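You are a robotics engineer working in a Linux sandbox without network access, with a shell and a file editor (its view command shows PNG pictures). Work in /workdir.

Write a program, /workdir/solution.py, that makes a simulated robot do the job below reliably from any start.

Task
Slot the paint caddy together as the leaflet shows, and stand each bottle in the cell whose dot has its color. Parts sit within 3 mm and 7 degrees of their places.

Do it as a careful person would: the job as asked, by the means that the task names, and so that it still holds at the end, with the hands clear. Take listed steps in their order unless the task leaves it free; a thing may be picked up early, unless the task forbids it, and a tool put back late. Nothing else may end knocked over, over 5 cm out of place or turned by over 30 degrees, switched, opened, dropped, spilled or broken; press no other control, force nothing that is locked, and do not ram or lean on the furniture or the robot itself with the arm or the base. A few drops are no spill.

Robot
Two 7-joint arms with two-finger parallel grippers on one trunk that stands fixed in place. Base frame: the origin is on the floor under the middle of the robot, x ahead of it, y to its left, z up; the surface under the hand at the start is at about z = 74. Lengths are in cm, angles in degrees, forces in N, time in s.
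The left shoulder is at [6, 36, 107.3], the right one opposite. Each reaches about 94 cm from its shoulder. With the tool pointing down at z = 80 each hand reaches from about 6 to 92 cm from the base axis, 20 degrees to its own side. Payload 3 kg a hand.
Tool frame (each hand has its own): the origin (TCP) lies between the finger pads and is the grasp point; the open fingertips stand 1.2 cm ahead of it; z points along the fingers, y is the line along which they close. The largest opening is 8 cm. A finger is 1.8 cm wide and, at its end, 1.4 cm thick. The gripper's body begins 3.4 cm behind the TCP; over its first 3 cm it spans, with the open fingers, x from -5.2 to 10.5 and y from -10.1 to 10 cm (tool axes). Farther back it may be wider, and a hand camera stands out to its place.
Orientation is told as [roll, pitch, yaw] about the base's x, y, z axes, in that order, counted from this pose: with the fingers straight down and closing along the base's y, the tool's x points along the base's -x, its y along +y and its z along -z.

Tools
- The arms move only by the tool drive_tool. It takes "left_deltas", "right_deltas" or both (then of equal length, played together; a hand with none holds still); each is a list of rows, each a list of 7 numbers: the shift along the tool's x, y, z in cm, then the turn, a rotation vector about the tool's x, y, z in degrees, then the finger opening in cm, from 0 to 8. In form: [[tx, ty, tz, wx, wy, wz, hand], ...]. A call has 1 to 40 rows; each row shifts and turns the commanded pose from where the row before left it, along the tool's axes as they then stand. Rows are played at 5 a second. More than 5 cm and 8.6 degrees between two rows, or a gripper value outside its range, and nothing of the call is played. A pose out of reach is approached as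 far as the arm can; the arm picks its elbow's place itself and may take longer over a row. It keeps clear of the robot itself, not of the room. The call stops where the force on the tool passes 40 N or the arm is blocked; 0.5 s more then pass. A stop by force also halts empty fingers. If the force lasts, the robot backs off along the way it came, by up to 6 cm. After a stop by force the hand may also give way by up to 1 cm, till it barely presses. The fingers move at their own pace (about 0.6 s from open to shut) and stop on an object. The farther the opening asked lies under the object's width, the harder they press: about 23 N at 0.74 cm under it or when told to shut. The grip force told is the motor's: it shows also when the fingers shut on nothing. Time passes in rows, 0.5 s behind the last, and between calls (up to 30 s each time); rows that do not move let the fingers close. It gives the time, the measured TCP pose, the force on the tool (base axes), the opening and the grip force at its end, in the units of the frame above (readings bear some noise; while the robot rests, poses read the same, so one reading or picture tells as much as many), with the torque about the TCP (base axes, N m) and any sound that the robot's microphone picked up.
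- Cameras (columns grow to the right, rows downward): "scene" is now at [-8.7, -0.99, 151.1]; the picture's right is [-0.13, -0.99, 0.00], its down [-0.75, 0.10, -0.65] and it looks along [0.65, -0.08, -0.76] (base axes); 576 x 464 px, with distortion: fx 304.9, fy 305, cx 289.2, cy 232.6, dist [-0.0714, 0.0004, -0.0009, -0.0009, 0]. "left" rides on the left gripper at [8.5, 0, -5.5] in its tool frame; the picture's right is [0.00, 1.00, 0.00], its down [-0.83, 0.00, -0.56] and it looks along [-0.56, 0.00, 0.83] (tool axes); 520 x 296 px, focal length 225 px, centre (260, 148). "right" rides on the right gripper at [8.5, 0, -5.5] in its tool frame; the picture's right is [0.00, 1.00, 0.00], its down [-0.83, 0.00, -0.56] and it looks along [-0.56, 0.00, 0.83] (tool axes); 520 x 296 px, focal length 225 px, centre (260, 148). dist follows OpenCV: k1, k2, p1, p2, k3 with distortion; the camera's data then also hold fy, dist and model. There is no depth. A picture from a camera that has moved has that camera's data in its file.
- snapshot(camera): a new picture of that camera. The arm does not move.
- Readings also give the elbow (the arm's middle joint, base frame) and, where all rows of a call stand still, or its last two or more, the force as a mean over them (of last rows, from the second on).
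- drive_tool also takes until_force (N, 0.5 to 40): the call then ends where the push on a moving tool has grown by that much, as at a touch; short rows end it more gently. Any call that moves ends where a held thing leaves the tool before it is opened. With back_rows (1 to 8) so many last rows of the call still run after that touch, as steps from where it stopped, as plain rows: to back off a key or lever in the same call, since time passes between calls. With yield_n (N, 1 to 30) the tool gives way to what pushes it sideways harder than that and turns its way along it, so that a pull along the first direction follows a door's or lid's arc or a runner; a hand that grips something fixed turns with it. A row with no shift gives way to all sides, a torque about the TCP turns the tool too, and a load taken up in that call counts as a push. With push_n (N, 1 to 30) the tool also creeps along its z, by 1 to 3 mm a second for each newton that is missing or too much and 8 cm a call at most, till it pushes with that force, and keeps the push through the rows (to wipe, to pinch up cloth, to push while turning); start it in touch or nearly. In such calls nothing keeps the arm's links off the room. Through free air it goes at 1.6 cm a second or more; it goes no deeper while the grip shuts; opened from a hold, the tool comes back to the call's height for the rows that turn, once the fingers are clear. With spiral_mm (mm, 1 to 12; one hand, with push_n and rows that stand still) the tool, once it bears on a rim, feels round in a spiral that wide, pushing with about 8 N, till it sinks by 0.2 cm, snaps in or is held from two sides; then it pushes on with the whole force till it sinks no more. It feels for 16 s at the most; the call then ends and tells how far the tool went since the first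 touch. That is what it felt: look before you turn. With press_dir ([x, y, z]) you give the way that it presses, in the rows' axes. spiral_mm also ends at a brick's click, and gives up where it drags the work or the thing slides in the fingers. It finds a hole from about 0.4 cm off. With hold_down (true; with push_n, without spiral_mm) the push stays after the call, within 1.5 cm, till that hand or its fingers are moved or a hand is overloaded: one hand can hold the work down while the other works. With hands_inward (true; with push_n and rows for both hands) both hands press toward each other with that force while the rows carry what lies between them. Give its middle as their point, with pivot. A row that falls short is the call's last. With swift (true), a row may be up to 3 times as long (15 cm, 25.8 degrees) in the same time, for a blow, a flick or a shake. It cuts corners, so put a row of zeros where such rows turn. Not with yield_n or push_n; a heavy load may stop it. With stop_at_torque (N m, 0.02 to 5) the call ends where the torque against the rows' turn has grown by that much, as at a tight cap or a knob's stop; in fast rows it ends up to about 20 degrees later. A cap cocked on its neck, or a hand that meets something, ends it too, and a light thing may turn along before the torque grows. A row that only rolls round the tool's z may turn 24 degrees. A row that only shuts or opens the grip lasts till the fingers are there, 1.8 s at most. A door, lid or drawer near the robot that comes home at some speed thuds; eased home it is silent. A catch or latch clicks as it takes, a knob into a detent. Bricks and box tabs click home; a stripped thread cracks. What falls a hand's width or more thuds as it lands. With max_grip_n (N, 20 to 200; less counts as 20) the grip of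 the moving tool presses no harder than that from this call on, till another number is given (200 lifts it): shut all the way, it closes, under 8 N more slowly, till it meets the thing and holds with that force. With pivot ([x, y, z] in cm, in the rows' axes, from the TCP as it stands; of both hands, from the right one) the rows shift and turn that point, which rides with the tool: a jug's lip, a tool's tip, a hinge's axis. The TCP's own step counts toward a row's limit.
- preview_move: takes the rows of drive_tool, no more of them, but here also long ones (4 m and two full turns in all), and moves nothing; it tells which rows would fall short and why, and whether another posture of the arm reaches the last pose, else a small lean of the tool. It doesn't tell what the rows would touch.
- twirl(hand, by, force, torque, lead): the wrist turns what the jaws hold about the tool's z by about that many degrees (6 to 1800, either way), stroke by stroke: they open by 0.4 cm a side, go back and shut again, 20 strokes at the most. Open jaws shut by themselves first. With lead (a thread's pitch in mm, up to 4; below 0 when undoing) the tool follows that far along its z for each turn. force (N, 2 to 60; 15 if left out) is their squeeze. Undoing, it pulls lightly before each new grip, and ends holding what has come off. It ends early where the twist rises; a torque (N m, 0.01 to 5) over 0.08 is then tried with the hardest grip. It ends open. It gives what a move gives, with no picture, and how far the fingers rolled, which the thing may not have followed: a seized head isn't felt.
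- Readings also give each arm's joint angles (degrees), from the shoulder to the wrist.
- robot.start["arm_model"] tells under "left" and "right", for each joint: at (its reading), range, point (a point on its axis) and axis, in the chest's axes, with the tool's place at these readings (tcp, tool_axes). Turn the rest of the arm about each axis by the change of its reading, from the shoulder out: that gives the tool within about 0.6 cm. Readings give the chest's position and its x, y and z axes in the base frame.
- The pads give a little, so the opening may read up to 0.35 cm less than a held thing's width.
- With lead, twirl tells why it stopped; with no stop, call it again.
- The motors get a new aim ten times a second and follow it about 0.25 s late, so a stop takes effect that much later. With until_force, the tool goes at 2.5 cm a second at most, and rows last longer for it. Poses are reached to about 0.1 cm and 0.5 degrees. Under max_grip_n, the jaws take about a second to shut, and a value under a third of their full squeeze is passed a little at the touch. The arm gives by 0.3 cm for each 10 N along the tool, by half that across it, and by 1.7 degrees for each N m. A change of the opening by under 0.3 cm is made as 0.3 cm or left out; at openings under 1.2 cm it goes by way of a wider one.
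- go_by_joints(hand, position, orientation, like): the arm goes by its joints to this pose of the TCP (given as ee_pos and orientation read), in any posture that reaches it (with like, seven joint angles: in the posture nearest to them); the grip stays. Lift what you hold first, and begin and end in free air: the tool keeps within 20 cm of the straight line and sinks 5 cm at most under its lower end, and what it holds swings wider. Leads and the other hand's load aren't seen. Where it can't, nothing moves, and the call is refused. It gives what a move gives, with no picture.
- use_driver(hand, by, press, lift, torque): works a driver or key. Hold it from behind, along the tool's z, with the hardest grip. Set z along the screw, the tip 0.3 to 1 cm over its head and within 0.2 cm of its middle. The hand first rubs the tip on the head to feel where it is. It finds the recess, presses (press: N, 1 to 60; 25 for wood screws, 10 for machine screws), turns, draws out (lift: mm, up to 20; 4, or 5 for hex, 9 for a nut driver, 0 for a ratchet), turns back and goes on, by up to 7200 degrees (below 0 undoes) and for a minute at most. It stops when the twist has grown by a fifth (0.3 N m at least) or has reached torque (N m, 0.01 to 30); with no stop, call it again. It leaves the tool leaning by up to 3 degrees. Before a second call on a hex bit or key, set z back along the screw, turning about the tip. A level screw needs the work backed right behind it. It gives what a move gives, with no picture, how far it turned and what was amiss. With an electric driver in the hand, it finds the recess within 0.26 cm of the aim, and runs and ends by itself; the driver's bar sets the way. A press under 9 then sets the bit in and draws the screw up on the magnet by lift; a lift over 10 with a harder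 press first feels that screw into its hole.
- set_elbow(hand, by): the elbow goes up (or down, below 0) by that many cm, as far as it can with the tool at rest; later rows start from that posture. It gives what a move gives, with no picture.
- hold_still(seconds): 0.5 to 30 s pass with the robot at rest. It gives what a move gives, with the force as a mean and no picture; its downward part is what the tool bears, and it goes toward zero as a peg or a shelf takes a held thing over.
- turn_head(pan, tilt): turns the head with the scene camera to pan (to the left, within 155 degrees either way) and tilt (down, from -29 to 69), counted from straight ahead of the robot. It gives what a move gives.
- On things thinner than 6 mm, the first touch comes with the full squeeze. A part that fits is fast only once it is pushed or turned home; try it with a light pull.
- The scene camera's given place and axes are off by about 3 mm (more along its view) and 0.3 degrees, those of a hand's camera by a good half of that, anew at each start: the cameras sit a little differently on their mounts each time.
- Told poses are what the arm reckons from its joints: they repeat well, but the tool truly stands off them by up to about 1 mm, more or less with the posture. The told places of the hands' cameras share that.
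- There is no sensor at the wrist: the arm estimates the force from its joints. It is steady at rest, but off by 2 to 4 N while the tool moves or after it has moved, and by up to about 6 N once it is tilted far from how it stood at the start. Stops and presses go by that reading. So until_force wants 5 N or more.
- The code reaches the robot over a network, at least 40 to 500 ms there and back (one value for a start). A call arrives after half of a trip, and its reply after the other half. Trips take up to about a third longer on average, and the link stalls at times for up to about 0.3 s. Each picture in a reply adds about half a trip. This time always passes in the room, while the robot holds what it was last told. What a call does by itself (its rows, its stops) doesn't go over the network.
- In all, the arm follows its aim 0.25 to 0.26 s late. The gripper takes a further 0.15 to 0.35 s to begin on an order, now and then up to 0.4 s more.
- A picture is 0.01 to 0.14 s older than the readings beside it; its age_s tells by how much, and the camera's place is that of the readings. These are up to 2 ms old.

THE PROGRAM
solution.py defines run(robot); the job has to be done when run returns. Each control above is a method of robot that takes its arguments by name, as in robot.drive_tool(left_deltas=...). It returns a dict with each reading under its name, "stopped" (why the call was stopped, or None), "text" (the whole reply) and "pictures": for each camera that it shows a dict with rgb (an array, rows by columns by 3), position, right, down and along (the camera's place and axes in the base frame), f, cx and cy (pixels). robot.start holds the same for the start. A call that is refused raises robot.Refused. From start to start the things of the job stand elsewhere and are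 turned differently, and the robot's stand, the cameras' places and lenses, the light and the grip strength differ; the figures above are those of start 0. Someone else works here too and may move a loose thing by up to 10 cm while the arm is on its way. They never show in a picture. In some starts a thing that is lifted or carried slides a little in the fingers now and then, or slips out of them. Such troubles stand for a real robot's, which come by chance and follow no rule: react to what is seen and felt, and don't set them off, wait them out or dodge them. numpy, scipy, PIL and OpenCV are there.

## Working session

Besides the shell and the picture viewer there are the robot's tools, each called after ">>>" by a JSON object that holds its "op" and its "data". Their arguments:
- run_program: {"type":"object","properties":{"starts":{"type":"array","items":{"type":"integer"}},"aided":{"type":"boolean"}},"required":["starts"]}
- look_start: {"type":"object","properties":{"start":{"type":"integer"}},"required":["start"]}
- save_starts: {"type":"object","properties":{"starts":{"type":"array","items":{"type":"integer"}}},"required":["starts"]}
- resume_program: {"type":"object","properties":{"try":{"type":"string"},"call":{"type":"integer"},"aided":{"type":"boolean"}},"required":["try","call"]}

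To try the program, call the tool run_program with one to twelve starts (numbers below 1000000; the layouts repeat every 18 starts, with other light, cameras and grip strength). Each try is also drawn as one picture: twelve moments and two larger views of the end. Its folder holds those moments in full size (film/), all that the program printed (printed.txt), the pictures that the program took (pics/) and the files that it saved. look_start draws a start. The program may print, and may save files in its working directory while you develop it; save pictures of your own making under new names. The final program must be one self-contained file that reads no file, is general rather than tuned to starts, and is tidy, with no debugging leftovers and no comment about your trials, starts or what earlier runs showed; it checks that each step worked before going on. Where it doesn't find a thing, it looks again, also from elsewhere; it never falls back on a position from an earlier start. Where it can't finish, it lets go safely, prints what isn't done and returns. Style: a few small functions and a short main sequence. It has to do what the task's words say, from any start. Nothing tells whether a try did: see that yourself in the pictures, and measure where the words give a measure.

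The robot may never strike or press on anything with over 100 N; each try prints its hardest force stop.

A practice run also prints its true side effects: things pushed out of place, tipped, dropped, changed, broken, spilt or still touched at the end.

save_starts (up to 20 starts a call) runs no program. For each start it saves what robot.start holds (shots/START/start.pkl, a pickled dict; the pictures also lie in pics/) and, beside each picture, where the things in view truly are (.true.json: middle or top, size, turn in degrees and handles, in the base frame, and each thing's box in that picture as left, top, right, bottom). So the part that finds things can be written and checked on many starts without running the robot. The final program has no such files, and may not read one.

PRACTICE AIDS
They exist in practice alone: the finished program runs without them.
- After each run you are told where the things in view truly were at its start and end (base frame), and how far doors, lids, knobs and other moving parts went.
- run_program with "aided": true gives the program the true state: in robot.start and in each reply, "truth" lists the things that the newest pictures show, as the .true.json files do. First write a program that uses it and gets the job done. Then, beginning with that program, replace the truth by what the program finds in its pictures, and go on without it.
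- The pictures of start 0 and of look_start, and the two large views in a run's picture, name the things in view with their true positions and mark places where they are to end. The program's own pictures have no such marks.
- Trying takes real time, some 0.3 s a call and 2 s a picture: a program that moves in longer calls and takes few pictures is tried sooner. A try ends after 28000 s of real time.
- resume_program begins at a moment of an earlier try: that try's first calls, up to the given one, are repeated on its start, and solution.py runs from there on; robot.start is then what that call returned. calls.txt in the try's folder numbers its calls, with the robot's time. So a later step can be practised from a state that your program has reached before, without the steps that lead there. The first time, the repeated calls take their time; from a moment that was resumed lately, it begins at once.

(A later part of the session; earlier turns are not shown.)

```bash
cd /workdir; cat dev/p5_hand.py dev/p6_bench.py
```

```text
# ---------------------------------------------------------------- the hands

def shell(*spans, step):
    """Points on the faces of a box."""
    points = block(*spans, step=step)
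    return points[np.any(np.isclose(points[..., None], np.array(spans)), (1, 2))]


BODY = np.vstack([shell(*box, step=0.7) for box in (
    ((-1.8, 1.8), (-10, 10), (-6, -3.4)), ((-3, 3), (-10, 10), (-10, -6)), ((-5.2, -2.8), (-1.6, 1.6), (-8.3, -4.2)),
    ((3, 8), (-1.5, 1.5), (-10, -6.4)), ((7.6, 11), (-2.2, 2.2), (-8.3, -4.8)), ((-6, 6), (-6, 6), (-14, -11)))])
JAW = np.vstack([shell(*box, step=0.4) for box in (
    ((-0.9, 0.9), (0, 1.4), (-0.6, 1.2)), ((-1, 1), (0.5, 2.1), (-2, -0.6)), ((-1.2, 1.2), (0.5, 2.8), (-3.4, -2)))])


def hand_cloud(opening):
    return np.vstack([BODY] + [(JAW + Y * opening / 2) * (1, sign, 1) for sign in (1, -1)])


class Relief:
    """A map of how high some things reach, widened and raised by each of three margins."""

    def __init__(self, things, ground=MAT):
        heights = np.full(PLAN.shape[:2], ground, np.float32)
        for cloud in (thing.cloud for thing in things):
            np.maximum.at(heights, self.cells(cloud), cloud[:, 2])
        discs = {m: cv2.getStructuringElement(cv2.MORPH_ELLIPSE, (2 * round(m / CELL) + 1,) * 2) for m in (0.2, 0.6, 1.6)}
        self.maps = {margin: cv2.dilate(heights, disc) + margin for margin, disc in discs.items()}

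    @staticmethod
    def cells(points):
        return tuple(np.clip((points[:, :2] - PLAN[0, 0, :2]) / CELL + 0.5, 0, np.subtract(PLAN.shape[:2], 1)).astype(int).T)

    def lift(self, points, margin):
        """How far the points have to rise to keep that margin."""
        return (self.maps[margin][self.cells(points)] - points[:, 2]).max()

    def crowding(self, points):
        """A cost for coming near the things; infinite for touching them."""
        if self.lift(points, 0.2) > 0:
            return np.inf
        return 2 * np.clip(self.lift(points, 0.6), 0, 1) + 0.5 * np.clip(self.lift(points, 1.6), 0, 1)


class Hand:
    """One arm with its gripper and camera."""

    def __init__(self, robot, side):
        self.robot, self.side, self.sign = robot, side, 1 if side == 'left' else -1
        self.reply, self.opening, self.mount = robot.start, 8.0, np.eye(4)
        self.pose, self.load, self.taken, self.change, self.origin = self.measured, None, None, None, None
        joint = self.reply['arm_model'][side]['point'][0]
        self.shoulder = self.reply['chest position'] + joint @ np.array(self.reply['chest axes'])

    @property
    def measured(self):
        T = np.eye(4)
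        T[:3, :3] = Rotation.from_euler('xyz', self.reply[self.side + '_orientation'], degrees=True).as_matrix()
        return shifted(T @ DOWN, self.reply[self.side + '_ee_pos'])

    @property
    def width(self):
        return self.reply[self.side + '_width']

    @property
    def held(self):
        return Thing(self.load.shape, self.pose @ self.load.pose)

    def angles(self, T):
        """A tool pose's tilt as a rotation vector, its yaw, and the yaw in the middle of the wrist's range."""
        tilt = unit(np.cross(T[:3, 2], Z)) * np.degrees(np.arccos(np.clip(-T[2, 2], -1, 1)))
        way = T[:3, 3] - self.shoulder
        middle = np.degrees(np.arctan2(way[1], way[0])) - 45 * self.sign
        return tilt, middle + (yaw_of(pose(turn=-tilt) @ T @ DOWN) - middle + 180) % 360 - 180, middle

    def stretch(self, T):
        """How far the wrist is from the shoulder at a tool pose, or on rising from it."""
        arms = T[:3, 3] - 21 * T[:3, 2] + np.outer((0, 10), Z) - self.shoulder
        return np.hypot(arms @ T[:3, 2], norm(np.cross(arms, T[:3, 2])) - 8.8).max()

    def effort(self, T):
        """A cost for reaching a tool pose; infinite out of reach."""
        stretch, (_, yaw, middle) = self.stretch(T), self.angles(T)
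        if not 30 < stretch < 71.5 or abs(yaw - middle) > 148:
            return np.inf
        return max(stretch - 66, 0) ** 2 / 8 + stretch / 50 + ((yaw - middle) / 150) ** 2 + 8 * T[2, 1] ** 2

    def drive(self, rows, **options):
        """Plays rows and tells why they were cut short, if they were."""
        for k in range(0, len(rows), 40):
            part = [[float(v) for v in (*row, self.opening)] for row in rows[k:k + 40]]
            self.reply = self.robot.drive_tool(**{self.side + '_deltas': part}, **options)
            if self.reply['stopped']:
                self.pose = self.measured
                break
        if self.load and self.width < 0.15:
            name, self.load = self.load.shape.name, None
            raise Trouble(f'the {name} slipped out of the fingers')
        return self.reply['stopped']

    def move(self, *goals, step=4.0, until_force=None):
        """Goes straight from goal to goal. With until_force, tells whether a touch ended the move."""
        rows = []
        for goal in goals:
            shift, turn = goal[:3, 3] - self.pose[:3, 3], turn_of(inv(self.pose) @ goal)
            count = int(np.ceil(max(norm(shift) / step, norm(turn) / max(2 * step, 3), 1e-3)))
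            rows += [np.r_[shift @ (self.pose @ pose(turn=turn * k / count))[:3, :3], turn] / count for k in range(count)]
            self.pose = goal
        if until_force:
            return bool(self.drive(rows, until_force=until_force))
        if self.drive(rows + [np.zeros(6)] * 2):
            raise Trouble(f'the {self.side} hand was stopped on its way')
        if norm(self.measured[:3, 3] - self.pose[:3, 3]) > 1.5:
            self.pose = self.measured
            raise Trouble(f'the {self.side} hand did not get where it should')
        return False

    def travel(self, goal, relief):
        """Goes up, across and down to a goal, clear of what the relief holds; a load goes low and slowly."""
        a, b = (np.r_[T[:3, 3], np.hstack(self.angles(T)[:2])] for T in (self.pose, goal))
        count = int(max(norm((b - a)[:2]) / 3, norm((b - a)[3:]) / 7)) + 2
        path = [pose(s[:3], s[3:6]) @ spin(Z, s[6]) @ DOWN for s in np.linspace(a, b, count)]
        points = np.vstack([hand_cloud(max(self.opening, self.width))] + ([self.load.cloud] if self.load else []))
        needs = [T[2, 3] + relief.lift(apply(T, points), 1.6) for T in path]
        needs = maximum_filter1d(needs, 3) + 0.8 if self.load else np.full(count, max(needs))
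        arch = np.minimum(np.maximum.accumulate(needs), np.maximum.accumulate(needs[::-1])[::-1])
        heights = np.maximum(arch, np.linspace(a[2], b[2], count))
        self.move(*(shifted(T, Z * (z - T[2, 3])) for T, z in zip(path, heights)), goal, step=self.load.shape.pace if self.load else 4)

    def grip(self, opening):
        self.opening = opening
        self.drive([np.zeros(6)])

    def look(self):
        view = View(self.robot.snapshot(camera=self.side)['pictures'][self.side], self.mount, self.width)
        self.pose = view.tool
        return view


# ---------------------------------------------------------------- what is known of the table

def tool(x, y, z, yaw=0.0, pitch=0.0):
    return flat(x, y, z, yaw) @ spin(Y, pitch) @ DOWN


# Where the hands look from: which hand, the tool's place from the base's middle, its height, yaw and pitch.
OVER_TABLE = ((0, -4, 2, 100, 0, -10), (0, 0, 24, 100, 75, 0), (0, -4, 27, 100, 0, 0), (0, 0, 32, 100, -80, 0),
              (1, -12, 0, 104, 0, 10), (1, 2, -4, 100, 90, 0), (1, -12, -22, 104, 0, 10), (1, 4, -24, 104, 0, 0),
              (1, 4, -42, 104, 0, 0), (1, -10, -42, 104, 0, 10))


class Bench:
    """The caddy as far as it is built, the parts that are still loose, and the two hands."""

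    def __init__(self, robot):
        self.hands = Hand(robot, 'left'), Hand(robot, 'right')
        self.base, self.home, self.dots, self.area = None, None, None, None
        self.loose, self.filled, self.racks, self.first_views, self.known = [], [], [], {}, False
        self.seats = ([Thing(DIVIDER, flat(0, y, -GROOVE)) for y in SLOTS[::-1]]
                      + [Thing(SIDE, flat(x, 0, 0, 90)) for x in (PITCH, -PITCH)] + [Thing(HANDLE, flat(0, 0, 0, 90))]
                      + [Thing(BOTTLE, flat(x, y, 0)) for x, y in CELLS])

    def seated(self, seat):
        return Thing(seat.shape, self.base @ seat.pose)

    def caddy(self, *but):
        return [Thing(BASE, self.base)] + [self.seated(seat) for seat in self.filled if seat not in but]

    def things(self, *but):
        return self.caddy(*but) + [thing for thing in self.racks + self.loose if thing not in but]

    def open_seats(self, shape=None):
        return [seat for seat in self.seats if seat not in self.filled and shape in (None, seat.shape)]

    def missing(self, shape=None):
        return len(self.open_seats(shape)) - sum(shape in (None, thing.shape) for thing in self.loose)

    def inside(self, point):
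        """How far a point lies inside the rectangle that the parts on the mat took up at first."""
        return np.min(np.minimum(point[..., :2] - self.area[0], self.area[1] - point[..., :2]), -1)

    def relief(self, *but):
        """The heights of all else; while nothing is known, as high as the finished caddy."""
        return Relief(self.things(*but)) if self.known else Relief([], FLOOR + HANDLE.height)

    def other(self, hand):
        return self.hands[hand is self.hands[0]]

    def park(self, hand):
        goal = tool(46, 44 * hand.sign, 106)
        if norm(hand.pose[:3, 3] - goal[:3, 3]) > 1:
            hand.travel(goal, self.relief())

    def call(self, hand, goal):
        """Brings a hand to a goal, with the other one out of the way."""
        self.park(self.other(hand))
        hand.travel(goal, self.relief())

    def look_from(self, hand, x, y, z, yaw=0.0, pitch=0.0):
        """A view from a place told from where the base was at first, or from as near to it as the arm comes."""
        goal = tool(self.home[0] + x, self.home[1] + y, z, 0, pitch)
        middle = hand.angles(goal)[2]
        goal = tool(*goal[:3, 3], np.clip(yaw, middle - 140, middle + 140), pitch)
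        while hand.stretch(goal) > 69:
            goal = shifted(goal, unit(hand.shoulder - goal[:3, 3]) * (1, 1, 0))
        self.call(hand, goal)
        return hand.look()

    def locate(self):
        """Finds the base from high up, and on it how each camera sits on its hand."""
        for x in (46, 58, 36):
            for hand in self.hands:
                hand.travel(tool(x, 24 * hand.sign, 112), self.relief())
            self.base, share = find_base([hand.look() for hand in self.hands])
            note('base', rel(self.base), share)  # DEV
            if share > 0.5:
                break
        else:
            raise Trouble('the base was not found')
        self.home = self.base[:3, 3]
        for hand in self.hands[::-1]:
            views = [self.look_from(hand, -6, 0, 96, yaw) for yaw in (70 * hand.sign, -80 * hand.sign, 0)]
            level = flat(*self.base[:2, 3], FLOOR, yaw_of(self.base))
            self.base, share = fit([Thing(BASE, level)], views, [1, 1, 0, 0, 0, 3], spans=(6, 4, 2.5, 1.5, 1.5), mount=True)
            if share < 0.5:
                raise Trouble('the base was not seen clearly')
            hand.mount, self.dots = inv(views[0].told) @ views[0].pose, dot_tints(self.base, views)
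            note('mount', rel(hand.mount), 'base', rel(self.base), share)  # DEV

    def survey(self):
        """Looks over the table, checks what is built and finds the other parts; if need be from elsewhere too."""
        self.known, views, earlier = False, [], []
        for shift in (0, 5):
            more = [self.look_from(self.hands[k], x + shift, y - shift, *rest) for k, x, y, *rest in OVER_TABLE]
            views, earlier = views + more, earlier + self.first_views.get(shift, [None] * len(more))
            dump(self, views, earlier)  # DEV
            self.recheck(views)
            self.search(views, earlier)
            self.match_paints(views)
            if self.area is None:
                self.first_views[shift] = more
            if not self.missing():
                break
        self.known = True
        if self.area is None:
            feet = np.vstack([thing.cloud for thing in self.things() if thing.upright and thing.pose[2, 3] > MAT - 0.4])
            self.area = feet[:, :2].min(0), feet[:, :2].max(0)
            self.racks = [Thing(Rack(thing.shape), flat(*thing.pose[:2, 3], MAT, yaw_of(thing.pose)))
                          for thing in self.loose if thing.shape is not BOTTLE]

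    def recheck(self, views):
        """Finds the caddy again, and forgets the parts that are no longer where they were."""
        try:
            self.follow_caddy(views, self.loose)
        except Trouble:
            self.base = find_base(views)[0]
            self.follow_caddy(views, ())
        seen = [(settle if thing.fallen else refine)(thing, views, self.things(thing)) for thing in self.loose]
        note('loose', ' '.join('%s%.2f' % (t.shape.name[0], s) for s, t in seen))  # DEV
        self.loose = [thing for sure, thing in seen if sure > 0.34]
        seen = {seat: self.in_seat(seat, views) for seat in self.filled}
        note('seats', ' '.join('%s%.2f' % ('' if self.sits(t, seat) else '!' + str(rel(inv(self.seated(seat).pose) @ t.pose)), s) for seat, (s, t) in seen.items()))  # DEV
        for seat, (sure, thing) in seen.items():
            if sure < 0.22:
                self.filled.remove(seat)
            elif not self.sits(thing, seat) and not self.locked(seat):
                self.filled.remove(seat)
                self.loose.append(Thing(thing.shape, thing.pose, fallen=True))

    def in_seat(self, seat, views):
        """How surely the views show a part in or just over a seat, and the part where they show it."""
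        if seat.shape is BOTTLE:
            return seek(self.seated(seat), views, self.things(seat), 0.3)
        rises, leans = np.arange(0, 1.7, 0.2), range(-9, 10, 3) if seat.shape is DIVIDER else [0]
        moves = [pose(Z * (a + b) / 2, (lean, np.degrees((a - b) / seat.shape.length), 0))
                 for a, b, lean in itertools.product(rises, rises, leans)]
        costs = np.array([0.08 * T[2, 3] + 0.2 * abs(T[2, 1]) for T in moves])
        return scan(self.seated(seat), views, np.array(moves), self.things(seat), costs)

    def locked(self, seat):
        """Whether other parts in the caddy keep this one from being taken out."""
        return any(other.shape is not DIVIDER and (seat.shape is DIVIDER or other.shape is BOTTLE) for other in self.filled)

    def search(self, views, earlier):
        """Finds the missing parts: where they stand, and once the work has begun also where they have fallen."""
        for shape, lying in ((HANDLE, False), (DIVIDER, False), (SIDE, False), (BOTTLE, False), (BOTTLE, True)):
            if self.missing(shape) > 0:
                found = candidates(shape, self.missing(shape), views, self.things(), lying)
                self.accept([(sure, thing) for sure, thing in found
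                             if shape is BOTTLE or abs(thing.middle[0] - self.home[0]) < 17], 0.5 if lying else 0.4)
        if self.missing() and self.racks:
            sketches = [Sketch(view, self.things(), before) for view, before in zip(views, earlier)]
            lines = lines_in(sketches, lambda points: (self.inside(points) > -14)
                             & (points[:, 2] - MAT < np.maximum(18 + 3 * self.inside(points), 4)))
            self.accept([result for shape in (HANDLE, DIVIDER, SIDE, BOTTLE) if self.missing(shape) > 0
                         for result in strays(shape, sketches, lines, self.things())], 0.36)

    def accept(self, found, least):
        """Adds the surest of some finds to the loose parts."""
        found = sorted(found, key=lambda result: -result[0])
        took = []  # DEV
        for sure, thing in found:
            if sure > least and self.missing(thing.shape) > 0 and not overlap(thing, self.things()):
                self.loose.append(thing)
                took.append(thing)  # DEV
                if self.racks: note('  found', thing.shape.name, '%.2f' % sure, thing.middle - self.home, thing.pose[:3, 2], thing.pose[:3, 1], true_error(thing))  # DEV
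        note('accept', found and found[0][1].shape.name, ' '.join('%s%.2f' % ('*' * (t in took), s) for s, t in found[:len(took) + 3]))  # DEV

    def match_paints(self, views):
        """Gives each loose bottle the open cell whose dot is most like its paint."""
        tints = {thing: paint(thing, views, self.things(thing)) for thing in self.loose if thing.shape is BOTTLE}
        bottles, seats = [thing for thing in tints if tints[thing] is not None], self.open_seats(BOTTLE)
        if bottles:
            dots = self.dots[[self.seats[-len(CELLS):].index(seat) for seat in seats]]
            unlike = norm(np.array([tints[bottle][:4] for bottle in bottles])[:, None] - dots)
            for i, j in zip(*linear_sum_assignment(unlike ** 2)):
                bottles[i].seat = seats[j]
            note('paints', [(self.seats.index(b.seat) - 9, *(b.middle - self.base[:3, 3])[:2].round().astype(int).tolist()) for b in bottles], unlike[linear_sum_assignment(unlike ** 2)])  # DEV
        for thing, seat in itertools.product(list(self.loose), self.open_seats()):
            if thing.shape is seat.shape and (thing.shape is not BOTTLE or thing.seat is seat) and self.sits(thing, seat):
                self.loose.remove(thing)
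                self.filled.append(seat)

    def sits(self, thing, seat):
        """Whether a thing is home in a seat."""
        T = inv(self.seated(seat).pose) @ thing.pose
        if thing.shape is BOTTLE:
            return norm(T[:2, 3]) < 1 and abs(T[2, 3]) < 0.5 and T[2, 2] > 0.99
        return norm(T[:3, 3]) < 0.3 and abs(T[2, 0]) * thing.shape.length < 0.4 and min(abs(T[0, 0]), T[2, 2]) > 0.996

    def follow_caddy(self, views, others):
        """Corrects the caddy's pose by some views."""
        self.base = flat(*self.base[:2, 3], FLOOR, yaw_of(self.base))
        T, share = fit(self.caddy(), views, [0.4, 0.4, 0.12, 0.15, 0.15, 1], others)
        note('  caddy', rel(inv(self.base) @ T), '%.2f n %d' % (share, fit.n))  # DEV
        if share < 0.3:
            raise Trouble('the caddy is not where it was')
        self.base = T
```

```bash
cd /workdir; cat dev/p7_plan.py
```

```text
# ---------------------------------------------------------------- planning a grip

# A grip: the tool's pose in a thing's frame, the width held, the room to spare on the way in,
# and how much deeper the fingers go if they meet nothing.
Grip = namedtuple('Grip', 'cost pose width slack sink', defaults=[0.0])
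Plan = namedtuple('Plan', 'cost hand grip start goal')
SPOTS = {BOTTLE: [0], DIVIDER: [0, 2.2, -2.2], SIDE: [0, 4.4, -4.4, 8.8, -8.8], HANDLE: [0, 4.5, -4.5]}
TILTS, FLIPS = range(-48, 49, 12), (np.eye(4), spin(Z, 180))


def top_grips(shape, spots=()):
    """The ways to hold a thing by its top."""
    depth, width = (0.6, 2.5) if shape is BOTTLE else (0.8, THICK)
    return [Grip(abs(x) / 5 + (tilt / 20) ** 2, pose((x, 0, shape.height - depth), Y * tilt) @ DOWN, width, 2.0)
            for x in (*SPOTS[shape], *spots) for tilt in TILTS]


def body_grips(heights, tilts, flips):
    """Ways to hold a bottle by its body, with the wrist leaning toward the cap by tilt."""
    return [Grip(abs(height - 4.2) / 2 + (tilt / 20) ** 2, pose(Z * height, Y * (tilt + 90)) @ flip @ pose(-0.35 * Z), 3.4, 1.4)
            for height in heights for tilt in tilts for flip in flips]


def stray_grips(shape):
    """The ways to hold a plate other than by its top: by two edges, or by its faces from an end or from below."""
    height = 1.6 if shape is HANDLE else shape.height
    spots = {DIVIDER: (2.2, 4.6, -2.2, -4.6), SIDE: (0, 4.4, 8.8, -4.4, -8.8), HANDLE: (0, 2, -2)}[shape]
    across = [(abs(x) / 5, pose((x, 0, shape.height - height / 2), X * 90) @ flip) for x in spots for flip in FLIPS]
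    slack = 0.9 if shape is HANDLE else min(7.9 - height, 2)
    grips = [Grip(cost + 2 + abs(roll) / 4, T @ spin(X, roll) @ pose(Z * (height * abs(roll) / 115 - 1.25)), height, 0.9, 0.8)
             for cost, T in across for roll in (0, 6, -6, 12, -12)]
    grips += [Grip(cost + (tilt / 20) ** 2, T @ spin(Y, tilt) @ pose(-0.4 * Z), height, slack) for cost, T in across for tilt in TILTS[::2]]
    rims = [(shape.length / 5, pose((shape.length / 2 - 0.8, 0, 3.2), Y * -90))] + [(abs(x) / 5, pose((x, 0, 0.8))) for x in SPOTS[shape]]
    return grips + [Grip(cost + (tilt / 20) ** 2, T @ spin(Y, tilt) @ flip, THICK, 2.0) for cost, T in rims for tilt in TILTS[::2] for flip in FLIPS]


def alike(shape, T):
    """The poses in which a thing looks the same."""
    return [T @ spin(Z, yaw) for yaw in range(0, 360, 180 if shape is not BOTTLE else 30 if T[2, 2] > 0.9 else 10)]


def starts_of(thing):
    """The poses in which a thing can be taken; a standing plate may be pulled a little askew, at a cost."""
    top = pose(Z * thing.shape.height)
    leans = (0, 4, -4, 7, -7, 10, -10) if thing.upright and thing.shape is not BOTTLE else (0,)
    return [(abs(lean), T @ top @ spin(X, lean) @ inv(top)) for T in alike(thing.shape, thing.pose) for lean in leans]


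def way_out(T):
    """The steepest way along which open fingers at a tool pose slide off what lies between them."""
    return unit(Z - T[2, 1] * T[:3, 1])


def movable(bench, but):
    return [thing for thing in bench.loose if thing.shape is BOTTLE and thing.upright and thing is not but]


def cost_of(choice):
    return choice[0]


class Room:
    """The room that a hand has to move one thing. Standing bottles can be set aside, at a cost."""

    def __init__(self, bench, thing):
        self.fixed = Relief(bench.things(thing, *movable(bench, thing)), min(MAT, thing.cloud[:, 2].min()))
        self.bottles = Relief(movable(bench, thing), TABLE - 2)

    def cheapest(self, hand, grip, poses, slack):
        """Of a thing's poses, which come with costs, the one in which the hand holds it most easily."""
        best, cloud = (np.inf, None), hand_cloud(grip.width + slack)
        downward = [(cost + hand.effort(T @ grip.pose), T) for cost, T in poses if (T @ grip.pose)[2, 2] < -0.5]
        for cost, T in sorted(downward, key=cost_of):
            if cost >= best[0]:
                break
            points = apply(T @ grip.pose, cloud)
            cost += self.fixed.crowding(points) + (8 if self.bottles.lift(points, 0.6) > 0 else self.bottles.crowding(points))
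            best = min(best, (cost, T), key=cost_of)
        return best


def fits(shape, grip):
    """Whether the hand's body keeps off the thing that it holds."""
    return shape.gap(apply(grip.pose, BODY)).min() > 0.4


def plan(bench, thing, grips, goals):
    """The cheapest way to take a thing to one of the goals, which come with costs."""
    room, starts, best = Room(bench, thing), starts_of(thing), Plan(np.inf, None, None, None, None)
    for grip, hand in itertools.product(sorted(grips, key=cost_of), bench.hands):
        if grip.cost < best.cost and fits(thing.shape, grip):
            pick, start = room.cheapest(hand, grip, starts, grip.slack)
            if grip.cost + pick < best.cost:
                put, goal = room.cheapest(hand, grip, goals, 0.6)
                best = min(best, Plan(grip.cost + pick + put, hand, grip, start, goal), key=cost_of)
    if best.hand is None:
        raise NoWay(f'no hand can move the {thing.shape.name} as it should')
    return best


def meeting(bench, relief, shape, first, second):
    """The best pose in the air, with its cost, at which a plate passes from one plan's hand to another's."""
    a, b = first.grip.pose[:3, 2], second.grip.pose[:3, 2]
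    between = frames((first.grip.pose + second.grip.pose)[None, :3, 3] / 2, a + b, a - b)[0]
    points = np.vstack([shape.cloud[::9]] + [apply(way.grip.pose, BODY[::5]) for way in (first, second)])
    best = np.inf, None
    for x, y, yaw in itertools.product((-9, 0), (24, 12, 0), (0, 30, -30)):
        T = tool(bench.home[0] + x, bench.home[1] + y, MAT, yaw + 90 + 90 * first.hand.sign) @ inv(between)
        rise = relief.lift(apply(T, points), 1.6) + 2
        T = shifted(T, Z * rise)
        best = min(best, (rise / 5 + sum(way.hand.effort(T @ way.grip.pose) for way in (first, second)), T), key=cost_of)
    return best


def plan_passing(bench, plate):
    """Plans for one hand to pick a fallen plate up somehow, and for the other to take its top and rack it."""
    shape, room, relief, best = plate.shape, Room(bench, plate), bench.relief(plate), (np.inf,)
    starts, goals, wide = starts_of(plate), resting_goals(bench, plate), (4.6, -4.6) if shape is DIVIDER else ()
    firsts = [Plan(grip.cost + cost, hand, grip, start, None) for grip in stray_grips(shape) if fits(shape, grip)
              for hand in bench.hands for cost, start in [room.cheapest(hand, grip, starts, grip.slack)]]
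    seconds = [Plan(grip.cost + cost, hand, grip, None, goal) for top in top_grips(shape, wide) for flip in FLIPS
               for grip in [top._replace(pose=top.pose @ flip)] if fits(shape, grip)
               for hand in bench.hands for cost, goal in [room.cheapest(hand, grip, goals, 0.6)]]
    pairs = [(a.cost + b.cost, a, b) for a in firsts for b in seconds if a.hand is not b.hand and a.cost + b.cost < np.inf]
    near = cKDTree(hand_cloud(4))
    for cost, first, second in sorted(pairs, key=cost_of):
        if cost + 8 > best[0]:
            break
        gap = near.query(apply(inv(first.grip.pose) @ second.grip.pose, hand_cloud(2.6)[::3]), distance_upper_bound=3)[0].min()
        if gap > 2:
            extra, T = meeting(bench, relief, shape, first, second)
            best = min(best, (cost + extra, first._replace(goal=T), second._replace(start=T)), key=cost_of)
    if best[0] == np.inf:
        raise NoWay(f'no hand can pick the fallen {shape.name} up')
    return best[1:]


def in_the_way(bench, thing, way):
    """The loose bottles that the hand would touch where it takes or leaves a thing."""
    points = np.vstack([apply(T @ way.grip.pose, hand_cloud(way.grip.width + slack))
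                        for T, slack in ((way.start, way.grip.slack), (way.goal, 0.6))])
    return [bottle for bottle in movable(bench, thing) if Relief([bottle], TABLE - 2).lift(points, 0.6) > 0]


def free_spots(bench, thing, count):
    """The roomiest places on the mat, with costs. While plates are missing, the hands need room round the caddy."""
    offsets = grid(np.arange(-16, 17, 2.0), np.arange(-40, 41, 2.0), [0]).reshape(-1, 3)
    spots = bench.base[:3, 3] + offsets[np.abs(offsets[:, 1]) > (23 if bench.open_seats(HANDLE) else 17)]
    spots = spots[bench.inside(spots) > 1]
    room = norm(np.vstack([other.cloud[::7] for other in bench.things(thing)])[:, None, :2] - spots[:, :2]).min(0)
    costs = np.maximum(12 - room, 0) + np.maximum(7 - bench.inside(spots), 0) / 2 + norm(spots - thing.middle) / 20
    return [(costs[k], flat(*spots[k, :2], MAT)) for k in np.argsort(costs)[:count] if room[k] > 4]


def resting_goals(bench, thing):
    """Where a thing can stand till it is needed: a bottle on the mat, a plate in an empty rack."""
    if thing.shape is BOTTLE:
        spots = free_spots(bench, thing, 6)
    else:
        others = Relief([other for other in bench.loose if other is not thing] + bench.caddy(), TABLE - 2)
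        spots = [(norm(rack.middle - thing.middle) / 20, rack.pose) for rack in bench.racks
                 if rack.shape.plate is thing.shape and others.lift(apply(rack.pose, thing.shape.cloud), 0.6) < 0]
    return [(cost, T) for cost, spot in spots for T in alike(thing.shape, spot)]


def seat_goals(bench, seat):
    """The poses in which a thing may be let go in its seat; a bottle may slide the last bit down its cell."""
    drops = (0, 0.7, 1.4, 2.1) if seat.shape is BOTTLE else (0,)
    return [(drop, shifted(T, Z * drop)) for T in alike(seat.shape, bench.seated(seat).pose) for drop in drops]


def plan_standing(bench, bottle):
    """Plans to stand a bottle up with the hand aslant; where there is no room for that, to lay it in the open."""
    slanted = body_grips([6.5], [40, 45], FLIPS[:1])
    if bench.inside(bottle.middle) > 4:
        with suppress(NoWay):
            return plan(bench, bottle, slanted, resting_goals(bench, bottle))
    others = Relief(bench.things(bottle))
    goals = [(cost, T @ LYING) for cost, spot in free_spots(bench, bottle, 4) for T in alike(BOTTLE, spot)]
    goals = [(cost + min(hand.effort(T @ slanted[0].pose) for hand in bench.hands)
              + others.crowding(apply(T @ slanted[0].pose, BODY)), T) for cost, T in goals]
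    return plan(bench, bottle, body_grips([4.2, 1.8, 6.5], TILTS, FLIPS), goals)


def plan_drag(bench, thing):
    """Plans for a fingertip to draw a thing that cannot be gripped where it lies into the open."""
    others = bench.things(thing)
    raised, room = Relief(others, TABLE - 2), Relief(others)
    near = cKDTree(np.vstack([other.cloud[::5] for other in others if other.middle[2] + other.shape.height / 2 > thing.cloud[:, 2].min()])[:, :2])
    spot = thing.shape.height * 0.4 * Z if thing.shape is not DIVIDER else 2.4 * Z
    cloud, centre, best = thing.cloud[::3], apply(thing.pose, spot), Plan(np.inf, None, None, None, None)
    top = thing.cloud[norm((thing.cloud - centre)[:, :2]) < 1.4, 2].max()
    give, before = max(raised.lift(cloud, 0.2), 0.2) + 0.15, np.minimum(near.query(cloud[:, :2])[0], 8).mean()
    for way in ring(1, 24):
        path = list(itertools.takewhile(lambda by: raised.lift(cloud + by, 0.2) < give and bench.inside(centre + by) > 2,
                                        np.arange(1, 22)[:, None] * way))
        for k, by in enumerate(path):
            gain = np.minimum(near.query((cloud + by)[:, :2])[0], 8).mean() - before
            cost = k / 10 - 3 * gain + 6 * (raised.lift(cloud + by, 0.2) > -0.5)
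            if gain > 0.3 and cost < best.cost:
                for hand, yaw, tilt in itertools.product(bench.hands, range(0, 360, 30), (0, 20)):
                    tips = flat(*centre[:2], top + 0.1, yaw) @ spin(Y, -tilt) @ DOWN @ pose(-1.2 * Z - X * 0.9 * (tilt > 0))
                    extra = tilt / 10 + max(hand.effort(T) for T in (tips, shifted(tips, by))) / 4
                    if cost + extra < best.cost:
                        points = apply(tips, BODY)
                        extra += max(room.crowding(points + share * by - share * Z * (top - MAT - THICK) * (thing.shape is not BOTTLE)) for share in np.linspace(0, 1, 6))
                        best = min(best, Plan(cost + extra, hand, None, tips, shifted(tips, by)), key=cost_of)
    if best.hand is None:
        raise NoWay(f'the {thing.shape.name} cannot be drawn into the open')
    return best
```

```bash
cd /workdir; cat dev/p8_steps.py; cat dev/dbg.py dev/x1.py dev/build.sh dev/sum.sh dev/ed.py
```

```text
# ---------------------------------------------------------------- taking and setting

def lookouts(bench, hand, shape, grip):
    """Two tool poses, the handier first, above and to either side of a grip: they show a plate's faces too."""
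    aside = 3 if shape is BOTTLE else 3 + shape.height / 3
    poses = [shifted(grip @ pose(Y * sign * aside), Z * 6) for sign in (1, -1)]
    poses = [shifted(T, Z * max(0, bench.relief().lift(apply(T, hand_cloud(hand.opening)), 1.6))) for T in poses]
    return sorted(poses, key=lambda T: hand.stretch(T) + 0.3 * norm(T[:2, 3] - bench.base[:2, 3]))


def sight(bench, hand, thing, grip):
    """Corrects a thing's pose by looking at it from near the tool pose at which it will be gripped."""
    poses, views = lookouts(bench, hand, thing.shape, grip), []
    for T in poses if thing.fallen else [shifted(grip, Z * 6)] if thing.shape is BOTTLE else poses[:1]:
        bench.call(hand, T)
        views.append(hand.look())
    sure, seen = (settle if thing.fallen else refine)(thing, views, bench.things(thing))
    note('  seen', rel(inv(thing.pose) @ seen.pose), '%.2f' % sure, true_error(seen))  # DEV
    if sure < 0.25:
        raise Trouble(f'the {thing.shape.name} is not where it was')
    thing.pose = min(alike(thing.shape, seen.pose), key=lambda T: norm(turn_of(inv(T) @ thing.pose)))


def close_on(hand, shape, where, grip):
    """Slides the open fingers over a thing at a pose and shuts them."""
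    goal = where @ grip.pose
    hand.move(goal @ pose(Z * grip.sink), step=0.5 - 0.3 * grip.sink, until_force=10 - 5 * grip.sink)
    if norm(hand.pose[:3, 3] - goal[:3, 3]) > 0.25 + grip.sink and (inv(goal) @ hand.pose)[2, 3] < -0.25:
        raise Trouble(f'the hand met something on its way to the {shape.name}')
    hand.grip(0)
    if not -0.4 < hand.width - grip.width < 0.25:
        raise Trouble(f'the fingers did not close on the {shape.name}')
    held = inv(grip.pose)
    hand.load = Thing(shape, shifted(held, (inv(hand.pose) @ where - held)[:3, 3] * (1, 0, 1)))
    hand.taken, hand.change = hand.load.pose, np.zeros(2)


def take(bench, thing, way):
    """Looks at a thing from close by, grips it and lifts it a little."""
    hand, grip, turn = way.hand, way.grip, inv(thing.pose) @ way.start
    note('TAKE', thing.shape.name, 'FALLEN' * bool(thing.fallen), thing.middle - bench.base[:3, 3], hand.side, 'cost %.1f' % way.cost, 'grip', rel(grip.pose @ DOWN).round(), grip.width, 'pick', np.hstack(hand.angles(way.start @ grip.pose)[:2]).round(), 'put', np.hstack(hand.angles(way.goal @ grip.pose)[:2]).round(), way.goal[2, 3].round(1))  # DEV
    hand.opening = min(grip.width + grip.slack, 8)
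    sight(bench, hand, thing, way.start @ grip.pose)
    goal = thing.pose @ turn @ grip.pose
    hand.travel(shifted(goal, way_out(goal) * 3.7), bench.relief())
    close_on(hand, thing.shape, thing.pose @ turn, grip)
    bench.loose.remove(thing)
    view, hand.origin = hand.look(), thing.pose @ turn
    spread = np.array([0.05, 0.05, 0.05, 0.3, 0.2, 0.3]) * (5 if thing.fallen else 1)
    hand.load.pose = hand.taken = inv(hand.pose) @ fit([hand.held], [view], spread, bench.things(), spans=(2, 1.5))[0]
    hand.load.seat = thing.seat
    note('  grip', rel(grip.pose @ hand.load.pose), hand.width, true_error(hand.held))  # DEV
    hand.move(shifted(hand.pose, Z * 2), step=0.5)


def track(hand, view, others, touched=False):
    """Finds how far the held thing has slid down between the pads since it was taken, or swung at a touch."""
    shape, taken = hand.load.shape, hand.pose @ hand.taken
    steps = grid(np.arange(-0.32, 1.0, 0.08), np.arange(-8, 8.1, 1) if touched else [0]).reshape(-1, 2)
    steps = steps[hand.change[0] + steps[:, 0] > -0.1]
    poses = [shifted(hand.pose @ spin(Y, swing) @ hand.taken, -Z * slide) for slide, swing in hand.change + steps]
    costs = np.abs(steps) @ ((0.2, 0.003) if touched else (0.04, 0))
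    score, thing = scan(Thing(shape, taken), [view], inv(taken) @ poses, others, costs)
    T, share = fit([thing], [view], [0.03, 0.05, 0.06, 0.3, 0.5, 0.3], others, spans=(2.5, 1.5, 1.5))
    if share > 0.2:
        hand.change = hand.change + steps[norm((poses - thing.pose).reshape(-1, 16)).argmin()]
        hand.load.pose = inv(hand.pose) @ T
    note('  track', hand.change, rel(inv(taken) @ T), '%.2f %.2f' % (score, share), true_error(hand.held))  # DEV


def observe(bench, hand, touched=False):
    view = hand.look()
    bench.follow_caddy([view], bench.loose + [hand.held])
    track(hand, view, bench.things(), touched)


def let_go(hand):
    hand.load = None
    hand.grip(min(hand.width + 0.8, 8))
    hand.move(shifted(hand.pose, way_out(hand.pose) * 4), step=1.5)


def confirm(bench, hand, seat):
    """Looks whether the plate that the hand has just left is home in its seat."""
    bench.call(hand, lookouts(bench, hand, seat.shape, shifted(hand.pose, -4 * Z))[0])
    view = hand.look()
    bench.follow_caddy([view], bench.loose + [bench.seated(seat)])
    score, thing = bench.in_seat(seat, [view])
    note('  confirm', rel(inv(bench.seated(seat).pose) @ thing.pose), '%.2f' % score)  # DEV
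    if score < 0.25 or not bench.sits(thing, seat):
        raise Trouble(f'the {seat.shape.name} is not home in its place')


def insert(bench, hand, seat, goal):
    """Brings the held thing over its seat, lines it up by sight and lowers it in."""
    shape, goal = seat.shape, inv(bench.base) @ goal
    drop = goal[2, 3] - seat.pose[2, 3]
    entry = (GROOVE if shape is DIVIDER else SIDE.height) - drop

    def aim(offset):
        return bench.base @ shifted(goal, offset) @ inv(hand.load.pose)

    bench.call(hand, aim(X * np.sign(goal[0, 3]) * (shape is BOTTLE) + Z * (entry + 2.5)))
    observe(bench, hand)
    for dither in ((0, 0, 0), (0, 0, 0), (0, 0.07, 0), (0, -0.07, 0), (0.12, 0, 0), (-0.12, 0, 0)):
        dither = np.multiply(dither, 1 if shape is DIVIDER else 2)
        hand.move(aim(Z * (entry + 0.8)), step=1)
        observe(bench, hand)
        hand.move(aim(dither + Z * (entry + 0.3)))
        touched = hand.move(aim(dither - Z * 0.3 * (drop < 0.1)), step=0.3, until_force=7)
        left = (inv(bench.base @ goal) @ hand.held.pose)[2, 3]
        note('  push', dither, touched, 'left %.2f' % left, hand.reply[hand.side + '_force'])  # DEV
        if left < (0.25 if shape is DIVIDER else 1.0):
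            let_go(hand)
            if shape is not BOTTLE:
                confirm(bench, hand, seat)
            bench.filled.append(seat)
            return
        hand.move(shifted(hand.pose, Z * (entry + 0.8 - left)), step=1)
        observe(bench, hand, touched=True)
    raise Trouble(f'the {shape.name} does not go into its place')


def set_down(bench, hand, goal):
    """Lowers the held thing till it rests at a goal, feeling for the gap if that is in a rack, and lets go."""
    thing = hand.load
    bench.call(hand, shifted(goal, Z * 3.5) @ inv(thing.pose))
    track(hand, hand.look(), bench.things())
    for aside in (0, 0.12, -0.12, 0.24, -0.24, 0.36, -0.36, 0):
        aim = goal @ pose(Y * aside) @ inv(thing.pose)
        hand.move(shifted(aim, Z * 2.2), step=1)
        touched = hand.move(shifted(aim, Z * -0.5), step=0.3, until_force=6)
        note('  down', aside, touched, 'left %.2f' % (hand.pose[2, 3] - aim[2, 3]))  # DEV
        if hand.pose[2, 3] - aim[2, 3] < 1.05:
            break
        hand.move(shifted(aim, Z * 2.2), step=1)
    else:
        hand.move(aim, step=0.3, until_force=6)
    let_go(hand)
    thing.pose, thing.fallen = goal, goal[2, 3] > MAT + 2 or (thing.shape is not BOTTLE and goal[2, 2] < 0.98)
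    bench.loose.append(thing)


def pass_on(bench, first, second):
    """Hands the plate that one plan's hand holds over to the other's."""
    giver, taker, shape = first.hand, second.hand, first.hand.load.shape
    bench.call(giver, first.goal @ inv(giver.load.pose))
    sure, seen = settle(giver.held, [giver.look()], ())
    note('  PASS', rel(second.grip.pose @ DOWN).round(), rel(first.goal).round(), np.hstack(taker.angles(first.goal @ second.grip.pose)[:2]).round(), 'seen', rel(inv(giver.held.pose) @ seen.pose), '%.2f' % sure, true_error(seen))  # DEV
    where = seen.pose if sure > 0.25 else giver.held.pose
    taker.opening = second.grip.width + second.grip.slack
    away = unit(taker.pose[:3, 3] - giver.pose[:3, 3]) * (0, 1, 0)
    ready = where @ second.grip.pose @ pose(-4 * Z)
    taker.travel(shifted(ready @ pose(-6 * Z), away * 10), bench.relief())
    taker.move(ready @ pose(-6 * Z), ready, step=2.5)
    close_on(taker, shape, where, second.grip)
    taker.origin, giver.load = second.goal, None
    giver.grip(min(giver.width + first.grip.slack, 8))
    giver.move(giver.pose @ pose(-10 * Z), shifted(giver.pose @ pose(-10 * Z), -away * 10), step=2.5)


def carry(bench, thing, way, onward=None, seat=None):
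    """Carries out a plan, into a seat or on by the other hand, unless a bottle has to be set aside first."""
    for bottle in in_the_way(bench, thing, way)[:1]:
        thing, onward, seat = bottle, None, None
        way = plan(bench, bottle, top_grips(BOTTLE), resting_goals(bench, bottle))
    take(bench, thing, way)
    if onward:
        pass_on(bench, way, onward)
        way = onward
    if seat:
        insert(bench, way.hand, seat, way.goal)
    else:
        set_down(bench, way.hand, way.goal)


def plan_righting(bench, thing):
    """The plans, for one hand or two, that bring a fallen thing back on its feet."""
    if thing.shape is not BOTTLE or thing.pose[2, 2] > 0.3:
        with suppress(NoWay):
            return [plan(bench, thing, top_grips(thing.shape), resting_goals(bench, thing))]
    return [plan_standing(bench, thing)] if thing.shape is BOTTLE else plan_passing(bench, thing)


def put_right(bench, thing):
    carry(bench, thing, *plan_righting(bench, thing))


def clear_round(bench, thing):
    """Moves the standing plate or bottle that is nearest to a fallen thing away from it."""
    def distance(other):
        return norm((other.cloud - thing.middle)[:, :2]).min()

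    seats = {bench.seated(seat): seat for seat in bench.filled if seat.shape is DIVIDER and not bench.locked(seat)}
    standing = [other for other in bench.loose if other.pose[2, 2] > 0.97 and other is not thing] + list(seats)
    for other in sorted((other for other in standing if distance(other) < 9), key=distance):
        places = {T.tobytes(): (cost, T, None) for cost, T in resting_goals(bench, other)}
        if other.shape is DIVIDER:
            places |= {T.tobytes(): (cost, T, seat) for seat in bench.open_seats(DIVIDER) for cost, T in seat_goals(bench, seat)}
        goals = [(cost, T) for cost, T, _ in places.values() if distance(Thing(other.shape, T)) > 9.5]
        if other in seats:
            bench.filled.remove(seats[other])
            bench.loose.append(other)
        try:
            way = plan(bench, other, top_grips(other.shape), goals)
        except NoWay:
            if other in seats:
                bench.filled.append(seats[other])
                bench.loose.remove(other)
            continue
        note('CLEAR')  # DEV
        return carry(bench, other, way, seat=places[way.goal.tobytes()][2])
    raise NoWay(f'nothing round the {thing.shape.name} can be moved')


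def drag(bench, thing):
    """Presses the shut fingers on a fallen thing and draws it into the open."""
    way = plan_drag(bench, thing)
    hand, by = way.hand, (way.goal - way.start)[:3, 3]
    note('DRAG', thing.shape.name, thing.middle - bench.base[:3, 3], 'by', by, hand.side, np.hstack(hand.angles(way.start)[:2]).round())  # DEV
    hand.opening = 0
    bench.call(hand, shifted(way.start, Z * 2))
    if not hand.move(shifted(way.start, Z * -1), step=0.3, until_force=5):
        raise Trouble(f'the {thing.shape.name} is not where it was')
    count, axes = int(norm(by) / 0.5), hand.pose[:3, :3]
    hand.drive([np.r_[by @ axes / count, 0, 0, 0]] * count, push_n=5, press_dir=list(-Z @ axes))
    note('  dragged', hand.measured[:3, 3] - way.goal[:3, 3], hand.reply[hand.side + '_force'], hand.reply['stopped'])  # DEV
    hand.pose = hand.measured
    hand.move(shifted(hand.pose, Z * 4))
    hand.opening = 8


def advance(bench):
    """Does the next piece of the job that can be done; what has fallen comes first."""
    fallen = sorted((thing for thing in bench.loose if thing.fallen), key=lambda thing: thing.pose[2, 2] > 0.97)
    for remedy, thing in itertools.product((put_right, clear_round, drag), fallen):
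        with suppress(NoWay):
            remedy(bench, thing)
            return bench.survey()
    seat = bench.open_seats()[0]
    due = [thing for thing in bench.loose if thing.shape is seat.shape and (thing.shape is not BOTTLE or thing.seat)]
    due.sort(key=lambda thing: (not thing.upright, norm((thing.middle - bench.base[:3, 3]) * (0.5, 1, 0))))
    for thing in due:
        with suppress(NoWay):
            if not thing.upright:
                return put_right(bench, thing)
            way = plan(bench, thing, top_grips(thing.shape), seat_goals(bench, thing.seat or seat))
            return carry(bench, thing, way, seat=thing.seat or seat)
    for thing in due:
        thing.fallen = True
    raise Trouble(f'no {seat.shape.name} can be {"reached" if due else "found"}')


def clear_hands(bench):
    """Puts back what a hand still holds and draws both hands away."""
    for hand in sorted(bench.hands, key=lambda hand: hand.load is not None):
        with suppress(Trouble):
            if hand.load:
                set_down(bench, hand, hand.origin)
        with suppress(Trouble):
            let_go(hand)
        hand.opening = 8


def run(robot):
    bench = Bench(robot)
    bench.locate()
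    bench.survey()
    troubles = 0
    for _ in range(45):
        if not bench.open_seats():
            bench.survey()
        if not bench.open_seats() or troubles >= 8:
            break
        try:
            advance(bench)
        except Trouble as trouble:
            note('TROUBLE', trouble)  # DEV
            troubles += 1
            clear_hands(bench)
            bench.survey()
    for hand in bench.hands:
        bench.park(hand)
    note('OPEN', len(bench.open_seats()))  # DEV


# ---- development wrapper
import pickle, time, traceback, random
np.set_printoptions(precision=2, suppress=True, linewidth=200)
MAXCALLS, MAXWALL = 1100, 1500
_LOG, _DUMPS, _T0, _NOW = [], [], time.time(), {}
DROPS = globals().get('DROPS', lambda rng: {})
def note(*a):
    with open('notes.txt', 'a') as f: print('[%d %.0f]' % (_NOW.get('n', 0), _NOW.get('time', 0)), *a, file=f)
def rel(T): return np.r_[T[:3, 3], turn_of(T)]
def true_error(thing):
    ts = [t for t in _NOW.get('truth') or [] if thing.shape.name in t['name']]
    if not ts: return ''
    t = min(ts, key=lambda t: norm(np.array(t['centre']) - thing.middle))
    d = thing.middle - t['centre']
    return 'err %s tilt %s' % (d, t['tilt']) if norm(d) < 3 else ''
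def dump(b, views, earlier):
    th = lambda t: (t.shape.name, t.pose, t.fallen, t.seat and b.seats.index(t.seat))
    _DUMPS.append(dict(n=_NOW['n'], views=[v.n for v in views], earlier=[v and v.n for v in earlier], base=b.base, home=b.home, dots=b.dots, area=b.area,
                       loose=[th(t) for t in b.loose], filled=[b.seats.index(s) for s in b.filled], racks=[(r.shape.plate.name, r.pose) for r in b.racks],
                       mounts={h.side: h.mount for h in b.hands}, start={k: v for k, v in _NOW['start'].items() if k != 'pictures'}))
_look = Hand.look
def _look2(self):
    v = _look(self); v.n = _NOW['n']; return v
Hand.look = _look2
_travel = Hand.travel
def _travel2(self, goal, relief):
    if self.load:
        k = self.load.shape.name; _NOW[k] = _NOW.get(k, 0) + 1
        _NOW['drop'] = _NOW['drops'].get((k, _NOW[k]))
    _travel(self, goal, relief)
Hand.travel = _travel2
class Spy:
    def __init__(s, robot):
        s.r, s.start, s.Refused = robot, robot.start, robot.Refused
        _NOW.update(robot.start); _NOW['n'] = 0; _NOW['start'] = robot.start
        _NOW['drops'] = DROPS(random.Random(int(robot.start['pictures']['scene']['rgb'].sum())))
        if _NOW['drops']: note('drops', _NOW['drops'])
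    def __getattr__(s, name):
        def call(**kw):
            if _NOW['n'] > MAXCALLS or time.time() - _T0 > MAXWALL: raise SystemExit('DEV cap')
            drop = _NOW.pop('drop', None) if name == 'drive_tool' else None
            if drop is not None:
                key = [k for k in kw if 'deltas' in k][0]; rows = kw[key]; j = min(int(drop * (len(rows) - 2)), 32)
                rows = (rows + [[0.] * 7] * 6)[:j + 6]; w = min(_NOW[key[:-6] + 'width'] + 1.0, 8.)
                kw[key] = [r[:6] + [w if j <= i < j + 3 else 0.] for i, r in enumerate(rows)]
            r = getattr(s.r, name)(**kw)
            _NOW['n'] += 1
            if drop is not None:
                r = dict(r); r['stopped'] = 'forced'; r[key[:-6] + 'width'] = 0.0; note('FORCED DROP', drop, r[key[:-6] + 'ee_pos'])
            if name == 'snapshot':
                p = dict(r['pictures'][kw['camera']]); p['rgb'] = cv2.imencode('.png', p['rgb'])[1]
                _LOG.append((_NOW['n'], kw['camera'], p, {k: v for k, v in _NOW.items() if k.startswith(('left', 'right', 'time'))}, r.get('truth')))
                if r.get('truth') is not None: _NOW['truth'] = r['truth']
            else:
                _NOW.update({k: v for k, v in r.items() if k != 'truth'})
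                if name != 'preview_move':
                    side = 'left' if 'left_deltas' in kw or kw.get('hand') == 'left' else 'right'
                    extra = [l for l in r['text'].split('\n') if not l.startswith(('left_', 'right_', 'time', 'chest', 'head pan', 'left joints allow', 'right joints allow'))]
                    with open('moves.txt', 'a') as f: print(_NOW['n'], r['time'], name[:5], side[0], r[side + '_ee_pos'], r[side + '_orientation'], 'F', r[side + '_force'], 'w', r[side + '_width'], r[side + '_gripper_force'], 'E', np.round(r[side + '_elbow']).astype(int), {k: v for k, v in kw.items() if 'deltas' not in k} or '', ' '.join(extra)[:260], file=f)
            return r
        return call
_run = run
def run(robot):
    try:
        _run(Spy(robot))
    except BaseException:
        note(traceback.format_exc()[-900:])
    finally:
        pickle.dump(_LOG, open('log.pkl', 'wb')); pickle.dump(_DUMPS, open('dumps.pkl', 'wb')); note('wall', round(time.time() - _T0), 'cpu', round(time.process_time()))


def DROPS(rng):
    return {('divider', rng.randint(1, 5)): rng.uniform(0.2, 0.9), ('side', rng.randint(1, 2)): rng.uniform(0.2, 0.9), ('bottle', rng.randint(2, 7)): rng.uniform(0.2, 0.9)}
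#!/bin/bash
# build.sh [experiment.py] : development build with the logging wrapper
cd /workdir; cat dev/p[0-9]*_*.py $@ dev/dbg.py > solution.py; python3 -m py_compile solution.py
#!/bin/bash
# sum.sh runprefix : short summary of runs
for d in /workdir/runs/$1_*; do echo "== $(basename $d): $(grep -c TAKE $d/notes.txt) takes, $(grep -c push $d/notes.txt) pushes, $(tail -1 $d/notes.txt)"; grep -E "${2:-TROUBLE|OPEN|Error|Trouble|SystemExit|FALLEN}" $d/notes.txt | grep -v "slipped.*forced" | cut -c1-${3:-130}; done
def sub(f,*pairs):
    f='/workdir/dev/'+f; s=open(f).read()
    for a,b in pairs:
        assert a in s,(f,a)
        s=s.replace(a,b)
    open(f,'w').write(s)
def cut(f,a,b,new):
    """replace from the start of a up to the start of b (or the end)"""
    f='/workdir/dev/'+f; s=open(f).read(); i=s.index(a); j=s.index(b,i) if b else len(s)
    open(f,'w').write(s[:i]+new+s[j:])
```

```bash
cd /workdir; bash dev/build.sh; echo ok
```

```text
ok
```

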